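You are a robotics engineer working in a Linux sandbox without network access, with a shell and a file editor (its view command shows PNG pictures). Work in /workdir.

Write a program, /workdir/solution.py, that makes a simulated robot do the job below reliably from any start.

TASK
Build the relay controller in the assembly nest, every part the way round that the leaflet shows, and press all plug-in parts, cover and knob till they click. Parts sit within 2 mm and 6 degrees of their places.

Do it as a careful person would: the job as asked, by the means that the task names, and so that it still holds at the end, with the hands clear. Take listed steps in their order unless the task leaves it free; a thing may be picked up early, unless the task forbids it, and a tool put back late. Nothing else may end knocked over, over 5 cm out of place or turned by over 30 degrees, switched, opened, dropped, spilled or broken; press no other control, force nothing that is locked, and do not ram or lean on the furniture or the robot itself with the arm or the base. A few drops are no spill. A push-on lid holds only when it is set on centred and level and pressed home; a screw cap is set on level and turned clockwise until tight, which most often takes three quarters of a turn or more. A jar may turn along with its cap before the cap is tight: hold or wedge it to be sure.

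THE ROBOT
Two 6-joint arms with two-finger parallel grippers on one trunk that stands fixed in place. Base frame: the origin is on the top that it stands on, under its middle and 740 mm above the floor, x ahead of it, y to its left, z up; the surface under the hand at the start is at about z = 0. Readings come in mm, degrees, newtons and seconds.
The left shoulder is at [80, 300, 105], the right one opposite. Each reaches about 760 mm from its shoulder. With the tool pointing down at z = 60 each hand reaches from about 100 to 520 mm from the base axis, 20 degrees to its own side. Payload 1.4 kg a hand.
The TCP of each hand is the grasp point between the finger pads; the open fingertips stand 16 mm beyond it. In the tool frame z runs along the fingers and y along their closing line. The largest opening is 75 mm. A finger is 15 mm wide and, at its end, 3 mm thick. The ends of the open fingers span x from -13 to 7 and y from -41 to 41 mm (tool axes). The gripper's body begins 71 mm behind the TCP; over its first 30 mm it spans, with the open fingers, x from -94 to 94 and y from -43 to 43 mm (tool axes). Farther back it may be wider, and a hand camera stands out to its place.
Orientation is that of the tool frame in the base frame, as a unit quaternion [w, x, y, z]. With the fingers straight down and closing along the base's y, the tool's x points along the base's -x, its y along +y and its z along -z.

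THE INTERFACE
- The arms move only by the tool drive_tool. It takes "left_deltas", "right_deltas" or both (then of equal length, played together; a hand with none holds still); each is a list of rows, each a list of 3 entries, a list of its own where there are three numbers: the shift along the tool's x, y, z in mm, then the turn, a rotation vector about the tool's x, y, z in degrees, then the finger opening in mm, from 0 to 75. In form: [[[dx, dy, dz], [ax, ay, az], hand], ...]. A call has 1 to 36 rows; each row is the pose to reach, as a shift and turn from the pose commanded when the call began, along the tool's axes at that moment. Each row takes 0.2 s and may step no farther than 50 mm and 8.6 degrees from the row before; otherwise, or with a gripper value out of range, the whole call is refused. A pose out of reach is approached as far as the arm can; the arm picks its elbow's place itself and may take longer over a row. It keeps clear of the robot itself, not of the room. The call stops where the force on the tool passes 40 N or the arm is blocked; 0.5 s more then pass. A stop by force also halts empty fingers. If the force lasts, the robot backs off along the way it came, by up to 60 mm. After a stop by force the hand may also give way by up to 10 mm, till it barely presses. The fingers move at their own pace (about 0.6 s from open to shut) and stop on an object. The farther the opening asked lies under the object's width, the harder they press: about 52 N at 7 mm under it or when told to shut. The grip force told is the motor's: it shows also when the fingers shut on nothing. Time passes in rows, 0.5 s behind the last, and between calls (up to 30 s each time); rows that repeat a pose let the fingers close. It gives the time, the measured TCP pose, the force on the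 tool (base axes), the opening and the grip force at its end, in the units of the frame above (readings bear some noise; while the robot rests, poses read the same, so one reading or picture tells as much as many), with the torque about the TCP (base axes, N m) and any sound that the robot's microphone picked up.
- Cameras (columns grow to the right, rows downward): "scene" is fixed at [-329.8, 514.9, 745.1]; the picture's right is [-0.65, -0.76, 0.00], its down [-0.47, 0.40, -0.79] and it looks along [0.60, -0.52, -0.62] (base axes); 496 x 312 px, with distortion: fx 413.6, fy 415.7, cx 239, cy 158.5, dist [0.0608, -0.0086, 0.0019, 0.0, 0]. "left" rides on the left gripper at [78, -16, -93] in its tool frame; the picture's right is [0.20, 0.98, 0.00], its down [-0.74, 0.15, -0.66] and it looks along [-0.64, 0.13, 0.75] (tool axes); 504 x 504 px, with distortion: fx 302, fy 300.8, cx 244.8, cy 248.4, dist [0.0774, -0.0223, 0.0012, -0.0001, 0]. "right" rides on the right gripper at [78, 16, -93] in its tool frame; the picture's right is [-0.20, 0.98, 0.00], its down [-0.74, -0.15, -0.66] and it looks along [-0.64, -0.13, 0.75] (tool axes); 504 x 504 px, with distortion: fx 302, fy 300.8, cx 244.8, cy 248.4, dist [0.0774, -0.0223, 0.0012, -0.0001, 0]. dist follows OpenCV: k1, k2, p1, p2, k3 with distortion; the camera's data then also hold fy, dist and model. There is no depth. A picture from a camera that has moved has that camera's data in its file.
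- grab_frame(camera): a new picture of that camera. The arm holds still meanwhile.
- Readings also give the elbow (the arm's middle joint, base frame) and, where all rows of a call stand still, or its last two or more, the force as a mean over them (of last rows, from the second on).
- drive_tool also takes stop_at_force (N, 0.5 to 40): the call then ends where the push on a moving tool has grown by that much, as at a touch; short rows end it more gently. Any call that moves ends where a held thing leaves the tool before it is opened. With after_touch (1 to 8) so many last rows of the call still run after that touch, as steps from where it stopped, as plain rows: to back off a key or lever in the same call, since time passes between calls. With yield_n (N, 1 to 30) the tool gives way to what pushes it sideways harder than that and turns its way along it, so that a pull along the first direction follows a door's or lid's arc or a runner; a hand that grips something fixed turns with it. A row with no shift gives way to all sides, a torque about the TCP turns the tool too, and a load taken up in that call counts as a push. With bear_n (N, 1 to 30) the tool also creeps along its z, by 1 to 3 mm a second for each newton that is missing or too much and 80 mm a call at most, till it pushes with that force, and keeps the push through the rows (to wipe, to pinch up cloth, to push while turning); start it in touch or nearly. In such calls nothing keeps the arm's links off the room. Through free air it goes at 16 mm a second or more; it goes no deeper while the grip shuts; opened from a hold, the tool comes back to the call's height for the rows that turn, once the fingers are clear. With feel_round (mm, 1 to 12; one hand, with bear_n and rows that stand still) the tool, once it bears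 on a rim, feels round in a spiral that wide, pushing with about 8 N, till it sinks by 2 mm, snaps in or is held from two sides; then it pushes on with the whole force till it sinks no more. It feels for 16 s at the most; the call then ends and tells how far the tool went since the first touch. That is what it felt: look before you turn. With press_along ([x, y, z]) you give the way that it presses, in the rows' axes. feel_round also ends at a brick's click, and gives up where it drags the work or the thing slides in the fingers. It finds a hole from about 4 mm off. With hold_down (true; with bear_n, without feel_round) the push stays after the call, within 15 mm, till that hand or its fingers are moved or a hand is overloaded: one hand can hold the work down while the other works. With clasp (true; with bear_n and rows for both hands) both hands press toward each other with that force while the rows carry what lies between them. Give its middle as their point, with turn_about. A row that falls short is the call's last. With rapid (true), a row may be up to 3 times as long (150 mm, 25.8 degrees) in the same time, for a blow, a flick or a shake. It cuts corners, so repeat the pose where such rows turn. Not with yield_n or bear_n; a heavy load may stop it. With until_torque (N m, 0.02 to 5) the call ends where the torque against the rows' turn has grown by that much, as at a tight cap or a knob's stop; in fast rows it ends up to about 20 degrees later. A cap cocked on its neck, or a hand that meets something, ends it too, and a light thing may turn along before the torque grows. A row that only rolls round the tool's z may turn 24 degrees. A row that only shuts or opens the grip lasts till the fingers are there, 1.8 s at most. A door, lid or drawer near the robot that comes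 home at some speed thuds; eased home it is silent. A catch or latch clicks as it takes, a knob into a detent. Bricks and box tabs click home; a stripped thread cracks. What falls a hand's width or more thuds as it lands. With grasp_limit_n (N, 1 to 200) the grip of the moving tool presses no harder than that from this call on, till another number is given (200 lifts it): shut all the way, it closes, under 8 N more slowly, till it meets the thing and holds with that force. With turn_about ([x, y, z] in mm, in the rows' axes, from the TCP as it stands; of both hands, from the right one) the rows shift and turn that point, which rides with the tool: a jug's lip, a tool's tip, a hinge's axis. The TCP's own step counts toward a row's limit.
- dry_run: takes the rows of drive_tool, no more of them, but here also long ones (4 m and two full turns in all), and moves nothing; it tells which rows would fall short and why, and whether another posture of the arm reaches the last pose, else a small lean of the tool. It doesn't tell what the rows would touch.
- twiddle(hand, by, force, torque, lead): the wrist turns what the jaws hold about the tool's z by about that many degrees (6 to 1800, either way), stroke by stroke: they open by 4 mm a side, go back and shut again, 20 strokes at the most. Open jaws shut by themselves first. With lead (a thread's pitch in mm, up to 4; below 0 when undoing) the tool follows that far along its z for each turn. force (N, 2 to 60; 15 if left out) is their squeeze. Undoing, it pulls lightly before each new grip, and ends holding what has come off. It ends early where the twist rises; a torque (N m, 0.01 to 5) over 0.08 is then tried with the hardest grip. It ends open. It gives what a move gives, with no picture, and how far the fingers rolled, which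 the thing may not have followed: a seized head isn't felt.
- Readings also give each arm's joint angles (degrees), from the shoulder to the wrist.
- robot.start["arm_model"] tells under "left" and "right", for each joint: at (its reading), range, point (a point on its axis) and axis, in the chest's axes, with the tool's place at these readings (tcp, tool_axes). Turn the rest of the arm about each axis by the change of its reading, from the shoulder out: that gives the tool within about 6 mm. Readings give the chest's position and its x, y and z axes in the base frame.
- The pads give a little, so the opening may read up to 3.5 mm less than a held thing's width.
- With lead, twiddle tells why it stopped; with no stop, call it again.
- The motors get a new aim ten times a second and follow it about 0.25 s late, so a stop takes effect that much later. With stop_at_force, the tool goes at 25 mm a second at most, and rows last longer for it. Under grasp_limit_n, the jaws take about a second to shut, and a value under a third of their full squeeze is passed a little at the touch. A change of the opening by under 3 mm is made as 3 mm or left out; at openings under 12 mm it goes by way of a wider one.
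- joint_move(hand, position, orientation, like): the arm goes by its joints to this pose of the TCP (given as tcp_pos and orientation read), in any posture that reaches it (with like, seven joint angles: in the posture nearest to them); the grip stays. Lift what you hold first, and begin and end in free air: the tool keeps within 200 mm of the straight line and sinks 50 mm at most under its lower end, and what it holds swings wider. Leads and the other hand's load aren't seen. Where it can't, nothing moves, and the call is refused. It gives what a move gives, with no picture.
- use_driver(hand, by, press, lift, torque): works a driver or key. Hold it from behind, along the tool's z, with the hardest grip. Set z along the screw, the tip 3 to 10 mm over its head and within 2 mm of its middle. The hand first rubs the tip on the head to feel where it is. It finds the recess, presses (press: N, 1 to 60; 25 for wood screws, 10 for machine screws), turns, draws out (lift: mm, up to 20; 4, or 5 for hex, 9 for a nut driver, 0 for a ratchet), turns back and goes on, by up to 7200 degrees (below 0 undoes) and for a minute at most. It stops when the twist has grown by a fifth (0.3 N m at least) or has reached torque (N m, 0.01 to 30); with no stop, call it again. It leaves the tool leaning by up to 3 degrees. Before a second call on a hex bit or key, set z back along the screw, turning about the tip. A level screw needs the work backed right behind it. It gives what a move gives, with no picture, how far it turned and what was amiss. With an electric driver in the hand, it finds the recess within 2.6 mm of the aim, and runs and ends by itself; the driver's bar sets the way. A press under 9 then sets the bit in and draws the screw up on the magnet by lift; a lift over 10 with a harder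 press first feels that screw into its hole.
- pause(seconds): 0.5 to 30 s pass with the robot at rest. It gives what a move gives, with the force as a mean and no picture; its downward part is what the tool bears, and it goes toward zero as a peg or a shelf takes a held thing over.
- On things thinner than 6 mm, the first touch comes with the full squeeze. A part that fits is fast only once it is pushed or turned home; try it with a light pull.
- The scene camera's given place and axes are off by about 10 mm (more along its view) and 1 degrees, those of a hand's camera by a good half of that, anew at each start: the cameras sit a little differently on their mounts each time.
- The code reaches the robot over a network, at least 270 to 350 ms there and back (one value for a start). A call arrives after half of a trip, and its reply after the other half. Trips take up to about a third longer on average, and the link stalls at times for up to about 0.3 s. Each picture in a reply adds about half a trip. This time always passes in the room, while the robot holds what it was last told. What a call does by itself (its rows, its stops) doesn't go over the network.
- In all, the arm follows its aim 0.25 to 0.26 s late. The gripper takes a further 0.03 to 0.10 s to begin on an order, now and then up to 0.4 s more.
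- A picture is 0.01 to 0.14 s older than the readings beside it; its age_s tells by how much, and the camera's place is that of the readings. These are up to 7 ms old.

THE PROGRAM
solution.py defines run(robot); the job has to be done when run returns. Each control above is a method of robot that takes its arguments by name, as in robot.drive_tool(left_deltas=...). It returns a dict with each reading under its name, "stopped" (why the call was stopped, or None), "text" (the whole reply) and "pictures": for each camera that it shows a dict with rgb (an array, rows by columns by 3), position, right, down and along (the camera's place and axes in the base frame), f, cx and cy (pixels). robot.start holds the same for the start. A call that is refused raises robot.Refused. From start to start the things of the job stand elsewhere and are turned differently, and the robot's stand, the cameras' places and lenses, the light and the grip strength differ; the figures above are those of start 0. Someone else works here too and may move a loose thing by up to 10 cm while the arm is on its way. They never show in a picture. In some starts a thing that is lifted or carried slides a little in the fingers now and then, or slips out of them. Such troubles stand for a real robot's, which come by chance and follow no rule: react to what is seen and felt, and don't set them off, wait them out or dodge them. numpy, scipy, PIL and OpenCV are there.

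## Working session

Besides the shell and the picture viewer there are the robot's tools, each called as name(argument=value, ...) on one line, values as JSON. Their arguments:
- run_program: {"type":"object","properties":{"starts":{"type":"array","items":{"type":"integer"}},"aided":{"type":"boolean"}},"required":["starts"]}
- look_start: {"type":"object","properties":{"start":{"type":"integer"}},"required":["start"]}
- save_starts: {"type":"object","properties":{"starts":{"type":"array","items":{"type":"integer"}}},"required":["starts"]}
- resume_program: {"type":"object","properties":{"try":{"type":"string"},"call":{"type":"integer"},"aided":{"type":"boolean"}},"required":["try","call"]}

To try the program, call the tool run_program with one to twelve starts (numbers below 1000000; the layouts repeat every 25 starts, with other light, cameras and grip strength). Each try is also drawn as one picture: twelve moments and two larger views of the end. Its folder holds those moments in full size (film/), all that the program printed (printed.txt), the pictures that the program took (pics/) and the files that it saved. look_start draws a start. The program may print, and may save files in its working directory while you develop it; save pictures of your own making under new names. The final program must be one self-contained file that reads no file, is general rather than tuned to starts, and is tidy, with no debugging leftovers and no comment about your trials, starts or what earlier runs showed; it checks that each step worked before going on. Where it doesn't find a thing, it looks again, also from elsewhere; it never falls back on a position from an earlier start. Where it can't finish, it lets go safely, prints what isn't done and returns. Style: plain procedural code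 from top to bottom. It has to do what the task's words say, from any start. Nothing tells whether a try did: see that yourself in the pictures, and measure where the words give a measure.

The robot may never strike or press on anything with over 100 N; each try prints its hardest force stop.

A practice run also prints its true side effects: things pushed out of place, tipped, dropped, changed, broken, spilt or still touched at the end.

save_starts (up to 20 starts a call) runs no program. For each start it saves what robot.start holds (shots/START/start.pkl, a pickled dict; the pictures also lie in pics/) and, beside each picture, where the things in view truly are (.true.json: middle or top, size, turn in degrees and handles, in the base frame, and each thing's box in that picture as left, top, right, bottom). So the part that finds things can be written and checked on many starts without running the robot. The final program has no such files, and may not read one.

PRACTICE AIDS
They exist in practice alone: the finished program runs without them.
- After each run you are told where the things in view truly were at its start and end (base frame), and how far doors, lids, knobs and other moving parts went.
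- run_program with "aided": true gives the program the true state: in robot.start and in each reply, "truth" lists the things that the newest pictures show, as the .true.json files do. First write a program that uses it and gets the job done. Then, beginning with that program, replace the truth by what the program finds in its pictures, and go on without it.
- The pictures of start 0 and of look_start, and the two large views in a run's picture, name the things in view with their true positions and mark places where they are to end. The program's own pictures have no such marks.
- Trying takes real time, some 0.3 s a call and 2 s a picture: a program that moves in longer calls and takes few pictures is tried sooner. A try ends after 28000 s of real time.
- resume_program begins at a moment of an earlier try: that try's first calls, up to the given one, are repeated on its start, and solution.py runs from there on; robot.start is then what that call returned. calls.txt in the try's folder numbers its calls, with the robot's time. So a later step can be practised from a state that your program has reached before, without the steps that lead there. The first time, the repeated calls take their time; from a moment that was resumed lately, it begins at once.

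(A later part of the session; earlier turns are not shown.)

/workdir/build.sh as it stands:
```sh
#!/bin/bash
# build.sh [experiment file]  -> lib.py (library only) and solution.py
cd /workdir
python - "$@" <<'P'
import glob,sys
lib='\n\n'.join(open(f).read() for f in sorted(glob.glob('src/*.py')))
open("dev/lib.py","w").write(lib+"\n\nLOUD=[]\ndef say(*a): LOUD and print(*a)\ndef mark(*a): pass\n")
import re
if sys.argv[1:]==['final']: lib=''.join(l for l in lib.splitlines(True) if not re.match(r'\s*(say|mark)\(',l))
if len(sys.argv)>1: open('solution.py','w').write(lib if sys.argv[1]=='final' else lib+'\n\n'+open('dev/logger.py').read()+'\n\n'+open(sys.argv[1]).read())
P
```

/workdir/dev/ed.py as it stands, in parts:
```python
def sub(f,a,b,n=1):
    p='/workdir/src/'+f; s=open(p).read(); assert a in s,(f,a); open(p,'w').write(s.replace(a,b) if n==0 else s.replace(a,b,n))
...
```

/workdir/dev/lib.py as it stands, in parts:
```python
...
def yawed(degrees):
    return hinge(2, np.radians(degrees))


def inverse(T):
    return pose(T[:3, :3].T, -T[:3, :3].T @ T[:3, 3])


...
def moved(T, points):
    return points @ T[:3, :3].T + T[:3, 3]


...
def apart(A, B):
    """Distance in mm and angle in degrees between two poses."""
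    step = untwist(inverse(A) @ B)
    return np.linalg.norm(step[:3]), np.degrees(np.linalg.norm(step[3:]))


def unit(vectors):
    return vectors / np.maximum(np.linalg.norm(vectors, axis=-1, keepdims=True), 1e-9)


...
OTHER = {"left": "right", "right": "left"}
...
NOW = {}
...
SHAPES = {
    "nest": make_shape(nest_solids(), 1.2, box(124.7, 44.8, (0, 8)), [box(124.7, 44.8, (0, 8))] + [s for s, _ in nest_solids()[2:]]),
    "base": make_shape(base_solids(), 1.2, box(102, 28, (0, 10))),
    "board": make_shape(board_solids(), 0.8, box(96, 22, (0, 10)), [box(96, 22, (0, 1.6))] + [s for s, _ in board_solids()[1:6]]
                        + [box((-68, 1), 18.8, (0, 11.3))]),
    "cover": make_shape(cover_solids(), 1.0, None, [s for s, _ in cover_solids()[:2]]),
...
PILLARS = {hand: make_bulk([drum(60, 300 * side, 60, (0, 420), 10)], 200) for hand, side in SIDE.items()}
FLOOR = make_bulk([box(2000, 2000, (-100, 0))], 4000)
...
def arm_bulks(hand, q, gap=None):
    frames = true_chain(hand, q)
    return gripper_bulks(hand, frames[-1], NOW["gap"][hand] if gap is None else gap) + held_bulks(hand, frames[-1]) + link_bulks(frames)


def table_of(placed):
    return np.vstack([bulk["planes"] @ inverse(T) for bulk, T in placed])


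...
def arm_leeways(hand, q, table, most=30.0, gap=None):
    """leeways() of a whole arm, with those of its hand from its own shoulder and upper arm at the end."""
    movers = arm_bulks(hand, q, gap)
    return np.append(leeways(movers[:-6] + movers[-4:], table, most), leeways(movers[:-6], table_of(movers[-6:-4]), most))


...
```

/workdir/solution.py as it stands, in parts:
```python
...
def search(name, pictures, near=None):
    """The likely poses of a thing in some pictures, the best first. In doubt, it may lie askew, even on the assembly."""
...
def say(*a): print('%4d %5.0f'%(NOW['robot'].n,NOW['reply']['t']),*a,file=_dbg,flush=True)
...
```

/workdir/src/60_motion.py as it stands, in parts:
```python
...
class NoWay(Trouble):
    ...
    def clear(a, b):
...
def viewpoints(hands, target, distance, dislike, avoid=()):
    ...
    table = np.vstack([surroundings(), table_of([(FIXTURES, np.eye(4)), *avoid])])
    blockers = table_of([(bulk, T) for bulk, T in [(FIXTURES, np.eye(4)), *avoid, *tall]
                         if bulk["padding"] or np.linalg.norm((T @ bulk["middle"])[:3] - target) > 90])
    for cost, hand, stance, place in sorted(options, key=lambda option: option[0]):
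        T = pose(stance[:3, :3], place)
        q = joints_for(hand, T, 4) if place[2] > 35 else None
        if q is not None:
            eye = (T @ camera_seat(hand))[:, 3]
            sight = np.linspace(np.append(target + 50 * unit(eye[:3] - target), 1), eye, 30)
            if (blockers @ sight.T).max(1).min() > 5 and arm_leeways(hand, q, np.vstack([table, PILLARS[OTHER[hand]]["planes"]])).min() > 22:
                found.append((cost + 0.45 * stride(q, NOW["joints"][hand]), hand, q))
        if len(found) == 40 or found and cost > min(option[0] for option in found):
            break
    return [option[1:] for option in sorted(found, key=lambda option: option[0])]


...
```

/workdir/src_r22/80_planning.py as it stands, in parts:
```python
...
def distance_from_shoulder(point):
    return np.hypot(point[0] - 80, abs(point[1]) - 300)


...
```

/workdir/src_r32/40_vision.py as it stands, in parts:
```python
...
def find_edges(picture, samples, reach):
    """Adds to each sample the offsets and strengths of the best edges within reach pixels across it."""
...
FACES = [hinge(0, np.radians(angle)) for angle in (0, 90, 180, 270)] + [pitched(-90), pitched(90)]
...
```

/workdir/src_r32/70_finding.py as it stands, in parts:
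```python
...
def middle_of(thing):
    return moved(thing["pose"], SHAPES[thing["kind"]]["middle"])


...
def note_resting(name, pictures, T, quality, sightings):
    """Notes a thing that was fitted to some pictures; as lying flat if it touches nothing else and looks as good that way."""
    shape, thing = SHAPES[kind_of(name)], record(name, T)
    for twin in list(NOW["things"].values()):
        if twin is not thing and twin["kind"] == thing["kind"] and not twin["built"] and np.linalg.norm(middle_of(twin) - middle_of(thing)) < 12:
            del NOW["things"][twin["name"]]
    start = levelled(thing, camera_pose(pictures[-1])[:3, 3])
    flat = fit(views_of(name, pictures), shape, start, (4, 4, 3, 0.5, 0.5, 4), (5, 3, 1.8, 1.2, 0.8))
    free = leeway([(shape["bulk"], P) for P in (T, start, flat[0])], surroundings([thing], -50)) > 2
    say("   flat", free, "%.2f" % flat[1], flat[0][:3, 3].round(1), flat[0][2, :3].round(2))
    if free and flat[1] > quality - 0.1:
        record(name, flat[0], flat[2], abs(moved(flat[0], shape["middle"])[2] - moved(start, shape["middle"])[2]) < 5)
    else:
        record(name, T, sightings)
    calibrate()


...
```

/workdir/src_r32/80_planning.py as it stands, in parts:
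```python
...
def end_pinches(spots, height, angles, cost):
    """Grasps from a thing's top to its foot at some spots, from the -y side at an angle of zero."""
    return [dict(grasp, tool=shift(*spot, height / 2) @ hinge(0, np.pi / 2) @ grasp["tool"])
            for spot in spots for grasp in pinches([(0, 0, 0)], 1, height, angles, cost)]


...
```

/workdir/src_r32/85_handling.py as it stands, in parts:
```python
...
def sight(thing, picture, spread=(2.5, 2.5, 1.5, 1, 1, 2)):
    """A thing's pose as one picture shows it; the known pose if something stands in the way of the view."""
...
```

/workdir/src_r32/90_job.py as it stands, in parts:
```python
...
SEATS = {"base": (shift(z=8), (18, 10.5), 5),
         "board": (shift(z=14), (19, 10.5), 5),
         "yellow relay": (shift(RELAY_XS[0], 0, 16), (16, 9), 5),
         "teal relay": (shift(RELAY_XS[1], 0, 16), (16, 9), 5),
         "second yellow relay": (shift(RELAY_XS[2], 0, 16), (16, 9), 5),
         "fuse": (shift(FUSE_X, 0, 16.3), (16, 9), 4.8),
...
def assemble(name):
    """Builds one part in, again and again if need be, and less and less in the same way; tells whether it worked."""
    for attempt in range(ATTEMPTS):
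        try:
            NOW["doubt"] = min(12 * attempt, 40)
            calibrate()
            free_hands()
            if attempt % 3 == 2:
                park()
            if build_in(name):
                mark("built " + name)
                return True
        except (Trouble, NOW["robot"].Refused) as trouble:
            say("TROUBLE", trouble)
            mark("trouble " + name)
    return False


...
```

View /workdir/v/a.png

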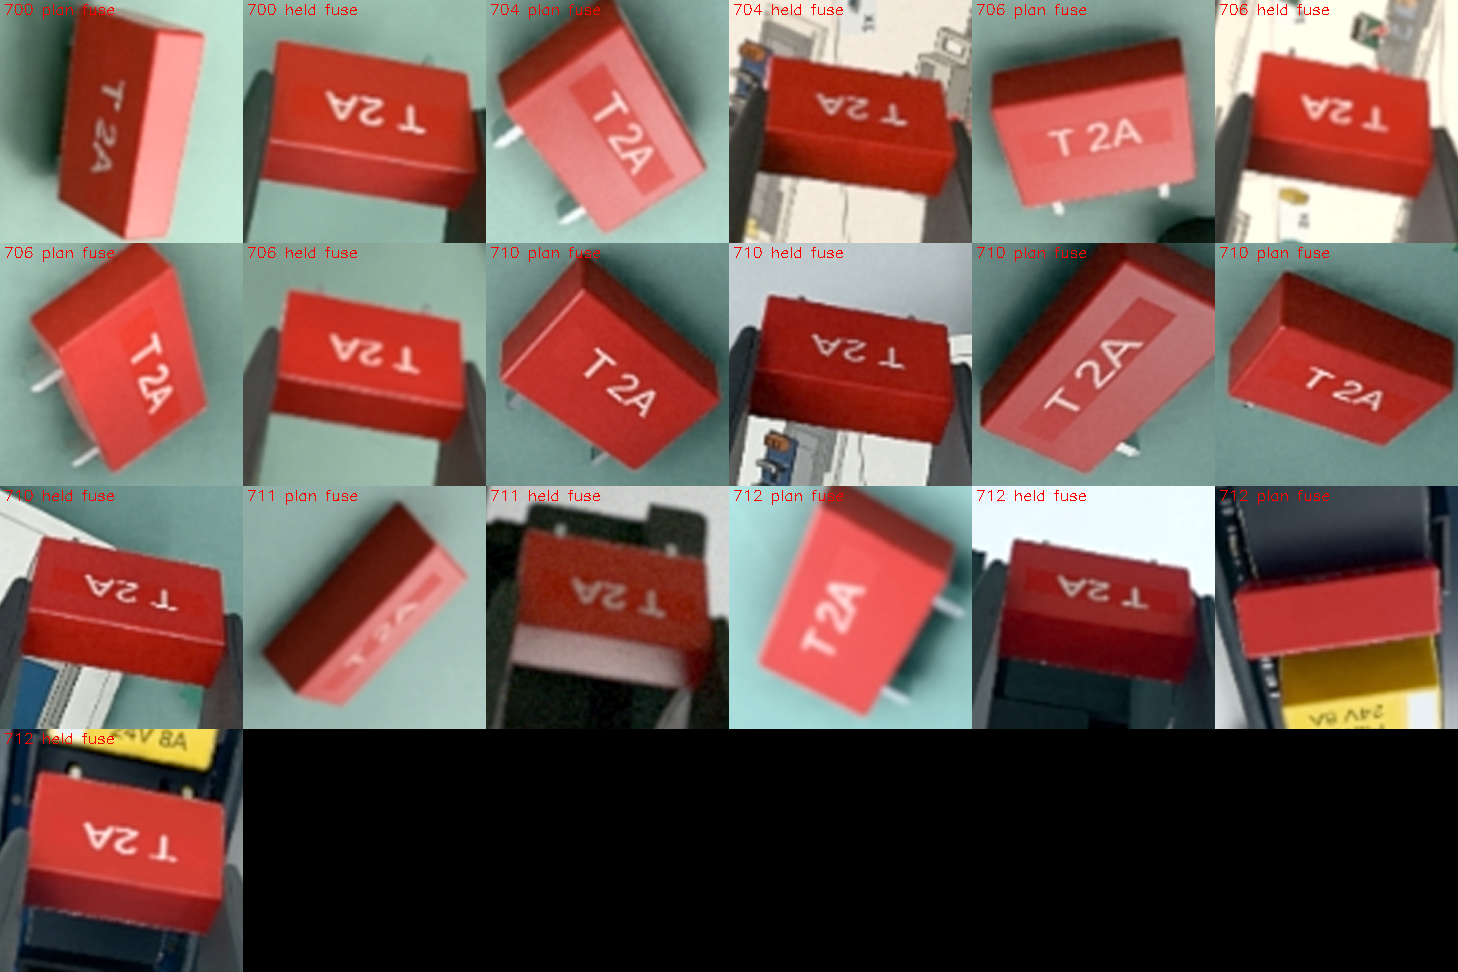

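```bash
cd /workdir; grep -l "Traceback" runs/02[0-9]_*/dbg.txt runs/03*/dbg.txt; grep -h "REFUSED" runs/02[4-9]_*/dbg.txt runs/03*/dbg.txt | cut -c12-140 | sort | uniq -c | sort -rn | head; cd dev; python - <<'E'
from ed import *
sub('90_job.py','''            say("TROUBLE", trouble)
''','''            print(f"Attempt {attempt + 1} at the {name} failed: {trouble}")
            say("TROUBLE", trouble)
''')
E
cd ..; ./build.sh final; cat > dev/lint.py <<'E'
import ast,sys,builtins,collections,symtable,re
src=open('/workdir/solution.py').read(); tree=ast.parse(src)
loads=collections.Counter(n.id for n in ast.walk(tree) if isinstance(n,ast.Name) and isinstance(n.ctx,ast.Load))
top=set()
for n in tree.body:
    if isinstance(n,(ast.FunctionDef,ast.ClassDef)): 
        if n.name in top: print('redefined',n.name)
        top.add(n.name)
    elif isinstance(n,(ast.Import,ast.ImportFrom)): top|={a.asname or a.name for a in n.names}
    else: top|={x.id for x in ast.walk(n) if isinstance(x,ast.Name) and isinstance(x.ctx,ast.Store)}
print('unused globals',[t for t in top if not loads[t]])
def walk(t):
    for s in t.get_symbols():
        if s.is_global() and s.get_name() not in top and not hasattr(builtins,s.get_name()): print('undefined',t.get_name(),s.get_name())
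    for c in t.get_children(): walk(c)
walk(symtable.symtable(src,'s','exec'))
for f in tree.body:
    if isinstance(f,ast.FunctionDef):
        L={x.id for x in ast.walk(f) if isinstance(x,ast.Name) and isinstance(x.ctx,ast.Load)}
        S={x.id for x in ast.walk(f) if isinstance(x,ast.Name) and isinstance(x.ctx,ast.Store)}|{a.arg for g in ast.walk(f) if isinstance(g,(ast.FunctionDef,ast.Lambda)) for a in g.args.args}
        if S-L-{'_'}: print('unused in',f.name,S-L-{'_'})
        if S&top: print('shadows',f.name,S&top)
lines=src.splitlines(); print(len(lines),'lines; longest',max(map(len,lines)),'; >140:',sum(len(l)>140 for l in lines))
print([ (i+1,l) for i,l in enumerate(lines) if re.search(r'\b(say|mark)\(|open\(|pickle|truth|debug|TODO',l) or l!=l.rstrip()])
E
python dev/lint.py; grep -n "#" solution.py | cut -c1-190; grep -n "print(" solution.py
```

```text
unused globals ['_']
shadows pose {'T'}
shadows shift {'x', 'y', 'z'}
shadows untwist {'T'}
shadows hinge {'T', 'angle'}
shadows inverse {'T'}
shadows adjoint {'T'}
shadows moved {'T'}
shadows raised {'T'}
shadows nearest_rotation {'_'}
shadows joint_signs {'hand'}
shadows chain {'hand', 'angle', 'angles'}
shadows unchain {'lean', 'bend', 'T', 'hand', 'angles'}
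shadows joint_axes {'hand'}
shadows gravity_torques {'hand'}
shadows reading_error {'hand'}
shadows true_chain {'hand'}
shadows tool_pose {'hand'}
shadows camera_seat {'hand'}
shadows distance_from_shoulder {'hand'}
shadows joints_for {'hand', 'T'}
shadows read_pose {'z', 'hand', 'x', 'y'}
shadows note {'hand'}
shadows in_between {'hand', 'way'}
shadows send {'hand', 's'}
shadows restate {'hand'}
shadows begin {'hand'}
shadows box {'z', 'x', 'y'}
shadows drum {'x', 'angles', 'y', 'z'}
shadows patch {'x', 'y', 'z'}
shadows pin {'y'}
shadows ring {'s', 'x', 'y', 'z'}
shadows nest_solids {'x', 'y', 'z'}
shadows base_solids {'x'}
shadows board_solids {'x', 'y'}
shadows cover_solids {'x'}
shadows relay_solids {'y'}
shadows fuse_solids {'y'}
shadows plug_solids {'y'}
shadows finger_solids {'s', 'x', 'y', 'z'}
shadows make_bulk {'cloud'}
shadows make_shape {'_', 'bulk', 'shape'}
shadows joined {'T', '_', 'shape'}
shadows finger_shape {'shape'}
shadows finger_bulks {'x', 'side', 'y', 'z'}
shadows link_bulks {'frame', 'bulk'}
shadows gripper_bulks {'hand', 'T', 'side', 'bulk'}
shadows held_bulks {'hand', 'T'}
shadows arm_bulks {'hand'}
shadows table_of {'T', 'bulk'}
shadows leeways {'T', 'bulk'}
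shadows arm_leeways {'hand'}
shadows project {'x', 'gain', 'y'}
shadows cast {'T', 'side', 'shape'}
shadows overlapping {'T', 'shape'}
shadows edge_samples {'run', 'shape', 's', 'T', 'sight'}
shadows find_edges {'reach'}
shadows edge_term {'frame', 's', 'sight', 'shape'}
shadows share_found {'s'}
shadows least_share {'s'}
shadows fit {'frame', 'T', 'shape'}
shadows outline_mask {'T', 'bulk', 'z', 'y', 'x', 'cloud'}
shadows cover_robot {'hand', 'T', 'bulk'}
shadows develop {'hand'}
shadows snap {'hand'}
shadows add_patches {'kind', 'shape'}
shadows likeness {'shape'}
shadows support {'kind', 'shape'}
shadows hunt {'kind', '_', 'shape', 'stride', 'T', 'strain'}
shadows resting_error {'T'}
shadows calibrate {'each', 'hand', 's', 'sight'}
shadows route {'hand', 'T'}
shadows travel {'hand'}
shadows drive {'hand'}
shadows line_rows {'hand', 'T'}
shadows glide {'hand', 'T'}
shadows settle {'hand', 'T', '_'}
shadows bend {'hand'}
shadows push {'hand'}
shadows set_jaws {'hand', '_'}
shadows viewpoints {'hand', 'T', 'sight', 'bulk'}
shadows go_to_one {'hand'}
shadows look_at {'hand'}
shadows record {'T', 's', 'kind'}
shadows views_of {'hand'}
shadows hide_others {'kind'}
shadows bare_assembly {'kind', '_'}
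shadows variants {'turn', 'T', 'kind', 'angle'}
shadows gain {'T', 's', '_', 'shape'}
shadows edge_merit {'s'}
shadows identify {'T', 'kind', 'shape'}
shadows search {'T', 'kind', 'shape'}
shadows find_large {'T', '_'}
shadows find_leaflet {'_', 'T', 'turn', 'reach', 'y', 'x'}
shadows survey {'hand', 'turn'}
shadows study {'T', 's', '_'}
shadows refresh {'shape'}
shadows same_pose {'kind'}
shadows levelled {'turn'}
shadows note_resting {'T', 'shape'}
shadows tell_ends_apart {'T', 'shape'}
shadows examine {'kind', '_', 'shape', 's', 'T', 'side', 'x'}
shadows look_around {'x', 'y'}
shadows locate {'_'}
shadows pinches {'angle', 'angles'}
shadows end_pinches {'grasp', 'angles'}
shadows toppler_grasps {'grasp', 'x', 'kind', 'z'}
shadows lean_of {'T'}
shadows strain {'ways', 'T', 'hand'}
shadows ways_to_take {'way', 'ways', 'T', 'hand', 'grasp'}
shadows way_held {'hand'}
shadows placing_strain {'T', 'way'}
shadows seating_strain {'way', 'sight'}
shadows meeting {'hand', 'T', 'way', '_'}
shadows plan_carry {'way', '_', 'ways', 'hand', 'grasp'}
shadows free_places {'_', 'shape', 'T', 'yaw', 'y', 'x'}
shadows plan_move {'ways', 'T', 'way', '_'}
shadows plan_release {'lean', 'turn', 'T', 'way'}
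shadows top_of {'T', 'shape'}
shadows plan_touch {'lean', 'hand', 'T', '_'}
shadows plan_drag {'T', '_', 'angle', 'shape'}
shadows follow_hands {'hand'}
shadows sight {'s', 'T'}
shadows sight_held {'hand', 'T', '_', 'shape'}
shadows check_held {'hand'}
shadows sunk {'T'}
shadows held_by {'hand', 'T'}
shadows reach {'hand', 'T'}
shadows close_on {'hand', 'T', 'way', '_'}
shadows draw_back {'hand'}
shadows take {'hand', 'way'}
shadows let_go {'hand', 'T'}
shadows lay_down {'hand', 'T'}
shadows drag {'hand', 'T'}
shadows register {'each', '_', 'shape', 's', 'hand'}
shadows post_watch {'hand', 'bulk', 'shape'}
shadows watch {'hand'}
shadows ways_to_hold {'hand'}
shadows put_aside {'ways', 'way'}
shadows clear_nest {'_'}
shadows fetch {'way', '_'}
shadows insert {'hand', '_'}
shadows press_home {'hand', 'T'}
shadows build_in {'hand', '_'}
shadows free_hands {'hand'}
shadows park {'hand'}
shadows withdraw {'hand', 'T'}
2377 lines; longest 158 ; >140: 16
[]
15:# ---------------------------------------------------------------- poses
95:# ---------------------------------------------------------------- the arms
110:# What is learnt about each arm: its stand's pose, joint offsets, sag per N m and the camera's seat.
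113:# Everything that the program knows at the moment; filled in by begin().
283:# ---------------------------------------------------------------- shapes
284:# A shape is a set of coloured convex solids with its origin in the middle of its underside.
285:# Parts share the nest's axes: x along it, away from the yellow mark, and y away from its label.
444:# Finger sections in the tool frame: z, x of the sloping back, and y of the inner and outer face.
482:# ---------------------------------------------------------------- keeping clear
483:# What moves is a list of (bulk, pose). What it must keep clear of is a table of planes, 12 for each convex solid.
567:# ---------------------------------------------------------------- seeing
568:# A picture is the robot's dict with a few more entries. A scene is a list of (shape, pose).
766:# Ranges of hue (degrees), saturation and brightness of each paint, once the colours are balanced on the mat.
984:# The poses in which each kind of thing can rest on the mat, the usual ones first. The topplers can't stand on their pins.
998:# ---------------------------------------------------------------- calibration
999:# The readings are off by degrees, so the arms' errors are learnt from every sighting of a thing at rest.
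1084:# ---------------------------------------------------------------- moving
1304:# ---------------------------------------------------------------- finding things
1305:# A thing is a dict: its name, kind and pose, the pose in which it would rest at the origin, whether it lies
1306:# flat on the mat, its grip (its pose in the tool frame) while it is held, and whether it is built in.
1648:# ---------------------------------------------------------------- planning grasps
1649:# A grasp is a dict: the tool's pose in the thing's frame, the width between the jaws, and a cost.
1892:# ---------------------------------------------------------------- handling
2062:# ---------------------------------------------------------------- the job
2064:# For each part: its seat in the nest's frame; the heights above the seat at which it is lined up, the last one a little
2065:# above where it would be stopped if it missed; and the height below which it must have found its way in.
269:        print(f"The {hand} arm keeps its old command: {refusal}")
2336:            print(f"Attempt {attempt + 1} at the {name} failed: {trouble}")
2362:            print(f"Withdrawing: {trouble}")
2372:        print("Not built in: " + ", ".join(left))
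2374:        print("The relay controller is built.")
2376:        print("All parts are built in, but the controller isn't seen to sit down in the nest.")
```

```bash
cd /workdir; python - <<'E'
import re
def rename(f,func,a,b):
    p='src/'+f; s=open(p).read(); i=s.index('def '+func+'('); m=re.search(r'\n\n\n',s[i:]); j=i+m.start() if m else len(s)
    body=re.sub(r'(?<![\w"])'+a+r'(?![\w("])',b,s[i:j]); open(p,'w').write(s[:i]+body+s[j:])
rename('20_arms.py','unchain','bend','fold')
rename('40_vision.py','project','gain','swell')
rename('40_vision.py','edge_samples','run','walked')
rename('40_vision.py','find_edges','reach','depth')
rename('40_vision.py','hunt','stride','pace')
rename('40_vision.py','hunt','strain','oddness')
rename('70_finding.py','find_leaflet','reach','extent')
for f in ('85_handling.py','90_job.py'):
    s=open('src/'+f).read(); open('src/'+f,'w').write(re.sub(r'(?<![\w"])sight\(','sight_resting(',s))
E
diff -r src src_r32 | grep '^<' | cut -c1-170; ./build.sh final; awk 'length>140{print FILENAME":"FNR": "$0}' src/*.py | grep -v "say("
```

```text
<     fold = np.arccos(np.clip(cosine, -1, 1))
<     lean = np.arctan2(out, up) - np.arctan2(forearm * np.sin(fold), UPPER_ARM + forearm * np.cos(fold))
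<     elbow = fold - np.arctan2(FOREARM[0], FOREARM[2])
<     swell = 1 + k1 * r + k2 * r * r
<     return np.stack([picture["f"] * (x * swell + 2 * p1 * x * y + p2 * (r + 2 * x * x)) + picture["cx"],
<                      picture["fy"] * (y * swell + p1 * (r + 2 * y * y) + 2 * p2 * x * y) + picture["cy"]], -1)
<     walked = np.cumsum(inside * scale * np.linalg.norm(np.diff(dots[:, :3], axis=0, prepend=0), axis=1).clip(0, 3))
<     spaced = np.diff(walked // max(2.5, walked[-1] / 2500), prepend=-1) > 0
< def find_edges(picture, samples, depth):
<     """Adds to each sample the offsets and strengths of the best edges within depth pixels across it."""
<     offsets = np.arange(-depth - 1, depth + 1.01, 0.5)
<         oddness = ((states[:, 2] - support(states, kind)) / slack[0]) ** 2 + (np.degrees(states[:, 3:5]) ** 2).sum(1) / slack[1] ** 2
<         oddness += 6 if upset or askew else 3 * (np.abs(rests[:, 2, 0]) < 0.5) * (kind in TOPPLERS)
<         return poses, likeness(pictures, shape, poses) - 0.02 * oddness - (np.linalg.norm(states[:, :2] - centre[:2], axis=1) > radius)
<     pace = 2.5 + 0.04 * shape["radius"]
<     scale = np.array([pace, pace, slack[0] / 2, *np.radians([slack[1] / 2] * 2), 1.2 * pace / shape["radius"]])
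<         try:
<             if room(best) > room(NOW["joints"][other]) + 10:
<                 drive(other, best)
<         except NoWay:
<             if room(NOW["joints"][other]) < 20:
<                 raise
<     for extent in (140, 25):
<         steps = np.linspace(-extent, extent, 15)
< def sight_resting(thing, picture, spread=(2.5, 2.5, 1.5, 1, 1, 2)):
<         T = sight_resting(thing, snap(hand), (4, 4, 4, 0.7, 0.7, 0.7) if "grip" in thing else (2.5, 2.5, 1, 0.7, 0.7, 1.5))
<     seen = sight_resting(thing, snap(hand))
<             print(f"Attempt {attempt + 1} at the {name} failed: {trouble}")
<         say("sits", picture and apart(sight_resting(nest, picture) @ SEATS["cover"][0], sight_resting(cover, picture)))
<         return picture is not None and apart(sight_resting(nest, picture) @ SEATS["cover"][0], sight_resting(cover, picture))[0] < 5
src/40_vision.py:236:                 points = np.vstack([(points[::3, None] + (points - points[::3, None]) * part).reshape(-1, 3) for part in (0.25, 0.5, 0.75, 1)])
src/40_vision.py:244:     """Marks where the robot shows in a picture: all of it as hidden, and as covered but for its fingers and what lies behind a held thing."""
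src/40_vision.py:299:             halo.append([*(shape["middle"] + (first + second) * (shape["half"] + gap) + np.eye(3)[axis] * along * shape["half"]), *first, *second])
src/40_vision.py:421:              display=[hinge(0, np.radians(angle)) for angle in (0, 106, -153, -107, -38)] + [pitched(angle) for angle in (55, -55, 120, -120)])
src/40_vision.py:427:     patches=np.array([(x, -96.5 + 0.5075 * z, z, 0, -0.89, 0.45, PAINTS.index("pale")) for z in (3, 9, 20, 45) for x in np.linspace(-205, 205, 21)]),
src/50_calibration.py:77:         result = fit(view, finger_shape(picture["hands"][picture["hand"]][1]), start, [10, 10, 10, 0.5, 0.5, 0.5], (12, 8, 5, 3, 1.5, 0.8), np.eye(4))
src/60_motion.py:52:         links = [next((path for path in sorted(tree, key=lambda p: stride(p[-1], via))[:3] if clear(path[-1], via)), None) for tree in trees]
src/60_motion.py:200:             if (blockers @ sight.T).max(1).min() > 5 and arm_leeways(hand, q, np.vstack([table, PILLARS[OTHER[hand]]["planes"]])).min() > 22:
src/70_finding.py:84:     turns = {"tray": [np.eye(4)], "knob": FACES, "display": [yawed(angle) for angle in (0, 90, 180, 270)]}.get(kind, [np.eye(4), yawed(180)])
src/70_finding.py:147:         if score > 0.15 and in_reach and all(np.linalg.norm(middle[:2] - miss[:2]) > 30 for missed, miss in NOW["misses"] if missed == name):
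src/70_finding.py:179:     fitted, quality, _ = fit(views_of("leaflet", pictures), SHAPES["leaflet"], T, (10, 10, 1, 0.3, 0.3, 2), (9, 6, 4, 2.5, 1.4, 0.8), play=(2, 0, 0.5))
src/70_finding.py:264:         if twin is not thing and twin["kind"] == thing["kind"] and not twin["built"] and np.linalg.norm(middle_of(twin) - middle_of(thing)) < 12:
src/80_planning.py:34:     + [grasp for y, angles in ((-20, range(-30, 31, 10)), (20, range(150, 211, 10))) for grasp in end_pinches([(-25, y), (0, y), (25, y)], 38.3, angles, 30)],
src/80_planning.py:184:         lowest = np.vstack([moved(turn @ way["tool"], np.array([0, 0, 18])), (turn @ SHAPES[thing["kind"]]["bulk"]["skin"])[:3].T])[:, 2].min()
src/80_planning.py:229:             far, back = distance_from_shoulder(middle_of(thing) + step), moved(inverse(NOW["things"]["nest"]["pose"]), middle_of(thing) + step)[1]
src/90_job.py:88:     screens = table_of(arm_bulks(hand, postures[0])[:4] + [(SHAPES[t["kind"]]["bulk"], t["pose"]) for t in NOW["things"].values() if t["built"]]
```

```bash
cd /workdir/dev; python - <<'E'
from ed import *
v='40_vision.py'
sub(v,'''def find_edges(picture, samples, depth):
    """Adds to each sample the offsets and strengths of the best edges within depth pixels across it."""
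    offsets = np.arange(-depth - 1, depth + 1.01, 0.5)''','''def find_edges(picture, samples, pixels):
    """Adds to each sample the offsets and strengths of the best edges within some pixels across it."""
    offsets = np.arange(-pixels - 1, pixels + 1.01, 0.5)''')
sub(v,'''* part).reshape(-1, 3) for part in (0.25, 0.5, 0.75, 1)])''','''* part).reshape(-1, 3)
                                    for part in (0.25, 0.5, 0.75, 1)])''')
sub(v,'''"""Marks where the robot shows in a picture: all of it as hidden, and as covered but for its fingers and what lies behind a held thing."""''',
 '''"""Marks the robot in a picture: all of it as hidden, and as covered but for its fingers and what lies behind a held thing."""''')
sub(v,'''            halo.append([*(shape["middle"] + (first + second) * (shape["half"] + gap) + np.eye(3)[axis] * along * shape["half"]), *first, *second])''',
'''            point = shape["middle"] + (first + second) * (shape["half"] + gap) + np.eye(3)[axis] * along * shape["half"]
            halo.append([*point, *first, *second])''')
sub(v,'''(0, 106, -153, -107, -38)] + [pitched''','''(0, 106, -153, -107, -38)]
             + [pitched''')
sub(v,'''PAINTS.index("pale")) for z in (3, 9, 20, 45) for x''','''PAINTS.index("pale"))
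                      for z in (3, 9, 20, 45) for x''')
sub('50_calibration.py','''[10, 10, 10, 0.5, 0.5, 0.5], (12, 8''','''[10, 10, 10, 0.5, 0.5, 0.5],
                     (12, 8''')
m='60_motion.py'
sub(m,'''if clear(path[-1], via)), None) for tree in trees]''','''if clear(path[-1], via)), None)
                 for tree in trees]''')
sub(m,'''            sight = np.linspace(np.append(target + 50 * unit(eye[:3] - target), 1), eye, 30)
            if (blockers @ sight.T).max(1).min() > 5 and arm_leeways(hand, q, np.vstack([table, PILLARS[OTHER[hand]]["planes"]])).min() > 22:''',
'''            sight = np.linspace(np.append(target + 50 * unit(eye[:3] - target), 1), eye, 30)
            in_view = (blockers @ sight.T).max(1).min() > 5
            if in_view and arm_leeways(hand, q, np.vstack([table, PILLARS[OTHER[hand]]["planes"]])).min() > 22:''')
f='70_finding.py'
sub(f,'''    turns = {"tray": [np.eye(4)], "knob": FACES, "display": [yawed(angle) for angle in (0, 90, 180, 270)]}.get(kind, [np.eye(4), yawed(180)])''',
'''    turns = FACES if kind == "knob" else [yawed(angle) for angle in range(0, 360, {"tray": 360, "display": 90}.get(kind, 180))]''')
sub(f,'''        if score > 0.15 and in_reach and all(np.linalg.norm(middle[:2] - miss[:2]) > 30 for missed, miss in NOW["misses"] if missed == name):''',
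'''        fresh = all(np.linalg.norm(middle[:2] - miss[:2]) > 30 for missed, miss in NOW["misses"] if missed == name)
        if score > 0.15 and in_reach and fresh:''')
sub(f,'''(10, 10, 1, 0.3, 0.3, 2), (9, 6''','''(10, 10, 1, 0.3, 0.3, 2),
                             (9, 6''')
sub(f,'''    for twin in list(NOW["things"].values()):
        if twin is not thing and twin["kind"] == thing["kind"] and not twin["built"] and np.linalg.norm(middle_of(twin) - middle_of(thing)) < 12:
''','''    for twin in [t for t in NOW["things"].values() if t is not thing and t["kind"] == thing["kind"] and not t["built"]]:
        if np.linalg.norm(middle_of(twin) - middle_of(thing)) < 16:
''')
p='80_planning.py'
sub(p,'''range(150, 211, 10))) for grasp in end_pinches(''','''range(150, 211, 10)))
       for grasp in end_pinches(''')
sub(p,'''        lowest = np.vstack([moved(turn @ way["tool"], np.array([0, 0, 18])), (turn @ SHAPES[thing["kind"]]["bulk"]["skin"])[:3].T])[:, 2].min()''',
'''        lowest = min((turn @ way["tool"] @ (0, 0, 18, 1))[2], (turn @ SHAPES[thing["kind"]]["bulk"]["skin"])[2].min())''')
sub(p,'''            far, back = distance_from_shoulder(middle_of(thing) + step), moved(inverse(NOW["things"]["nest"]["pose"]), middle_of(thing) + step)[1]''',
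'''            goal = middle_of(thing) + step
            far, back = distance_from_shoulder(goal), moved(inverse(NOW["things"]["nest"]["pose"]), goal)[1]''')
sub('90_job.py','''    screens = table_of(arm_bulks(hand, postures[0])[:4] + [(SHAPES[t["kind"]]["bulk"], t["pose"]) for t in NOW["things"].values() if t["built"]]
                       + [(FLOOR, np.eye(4))])''','''    built = [(SHAPES[t["kind"]]["bulk"], t["pose"]) for t in NOW["things"].values() if t["built"]]
    screens = table_of(arm_bulks(hand, postures[0])[:4] + built + [(FLOOR, np.eye(4))])''')
for f in ('85_handling.py','90_job.py'): sub(f,'sight_resting(','sight_again(',0)
sub('90_job.py','''        say("sits", picture and apart(sight_again(nest, picture) @ SEATS["cover"][0], sight_again(cover, picture)))
''','')
E
cd ..; sed -i 's/^        if S&top.*$//' dev/lint.py; ./build.sh final; python dev/lint.py; cd dev; python t_survey.py '032_start70[014]'; timeout 400 python t_plan.py 0 3 2>&1 | cut -c1-200 | tail -30
```

```text
unused globals ['run', '_']
2388 lines; longest 140 ; >140: 0
[]
32 700 [[507.0, 330.0], [-813.0, 333.0]] []
32 701 [[508.0, 336.0], [-700.0, 301.0]] []
32 704 [[504.0, 335.0], [-703.0, 317.0]] []
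0 20s display(401,-479):move 1s; orange plug(461,-321):move 1s; green plug(175,-241):movez 1s | view far 285 angle 49 elev 55 x 0.9 routes 1 [33, 23, 0, 20, 20, 59, 16, 27, 13, 11, 15]
3 17s clear fuse:movez; board(620,334):move 0s; teal relay(113,197):movez 1s; second yellow relay(419,33):move 1s; cover(772,282):drag68,drag50,drag42,drag29 1s | view far 360 angle 34 elev 45 x 0.9 r
```

```bash
cd /workdir && ls && cp -r src src_final 2>/dev/null; cp solution.py solution_final_v1.py; ./build.sh final && cmp solution.py solution_final_v1.py && python dev/lint.py && wc -l solution.py
```

```text
build.sh
dbg.txt
dev
exp
pics
runs
shots
solution.py
src
src_ctx5
src_ctx6
src_r20
src_r21
src_r22
src_r24
src_r25
src_r30
src_r32
start0
v
unused globals ['run', '_']
2388 lines; longest 140 ; >140: 0
[]
2388 solution.py
```

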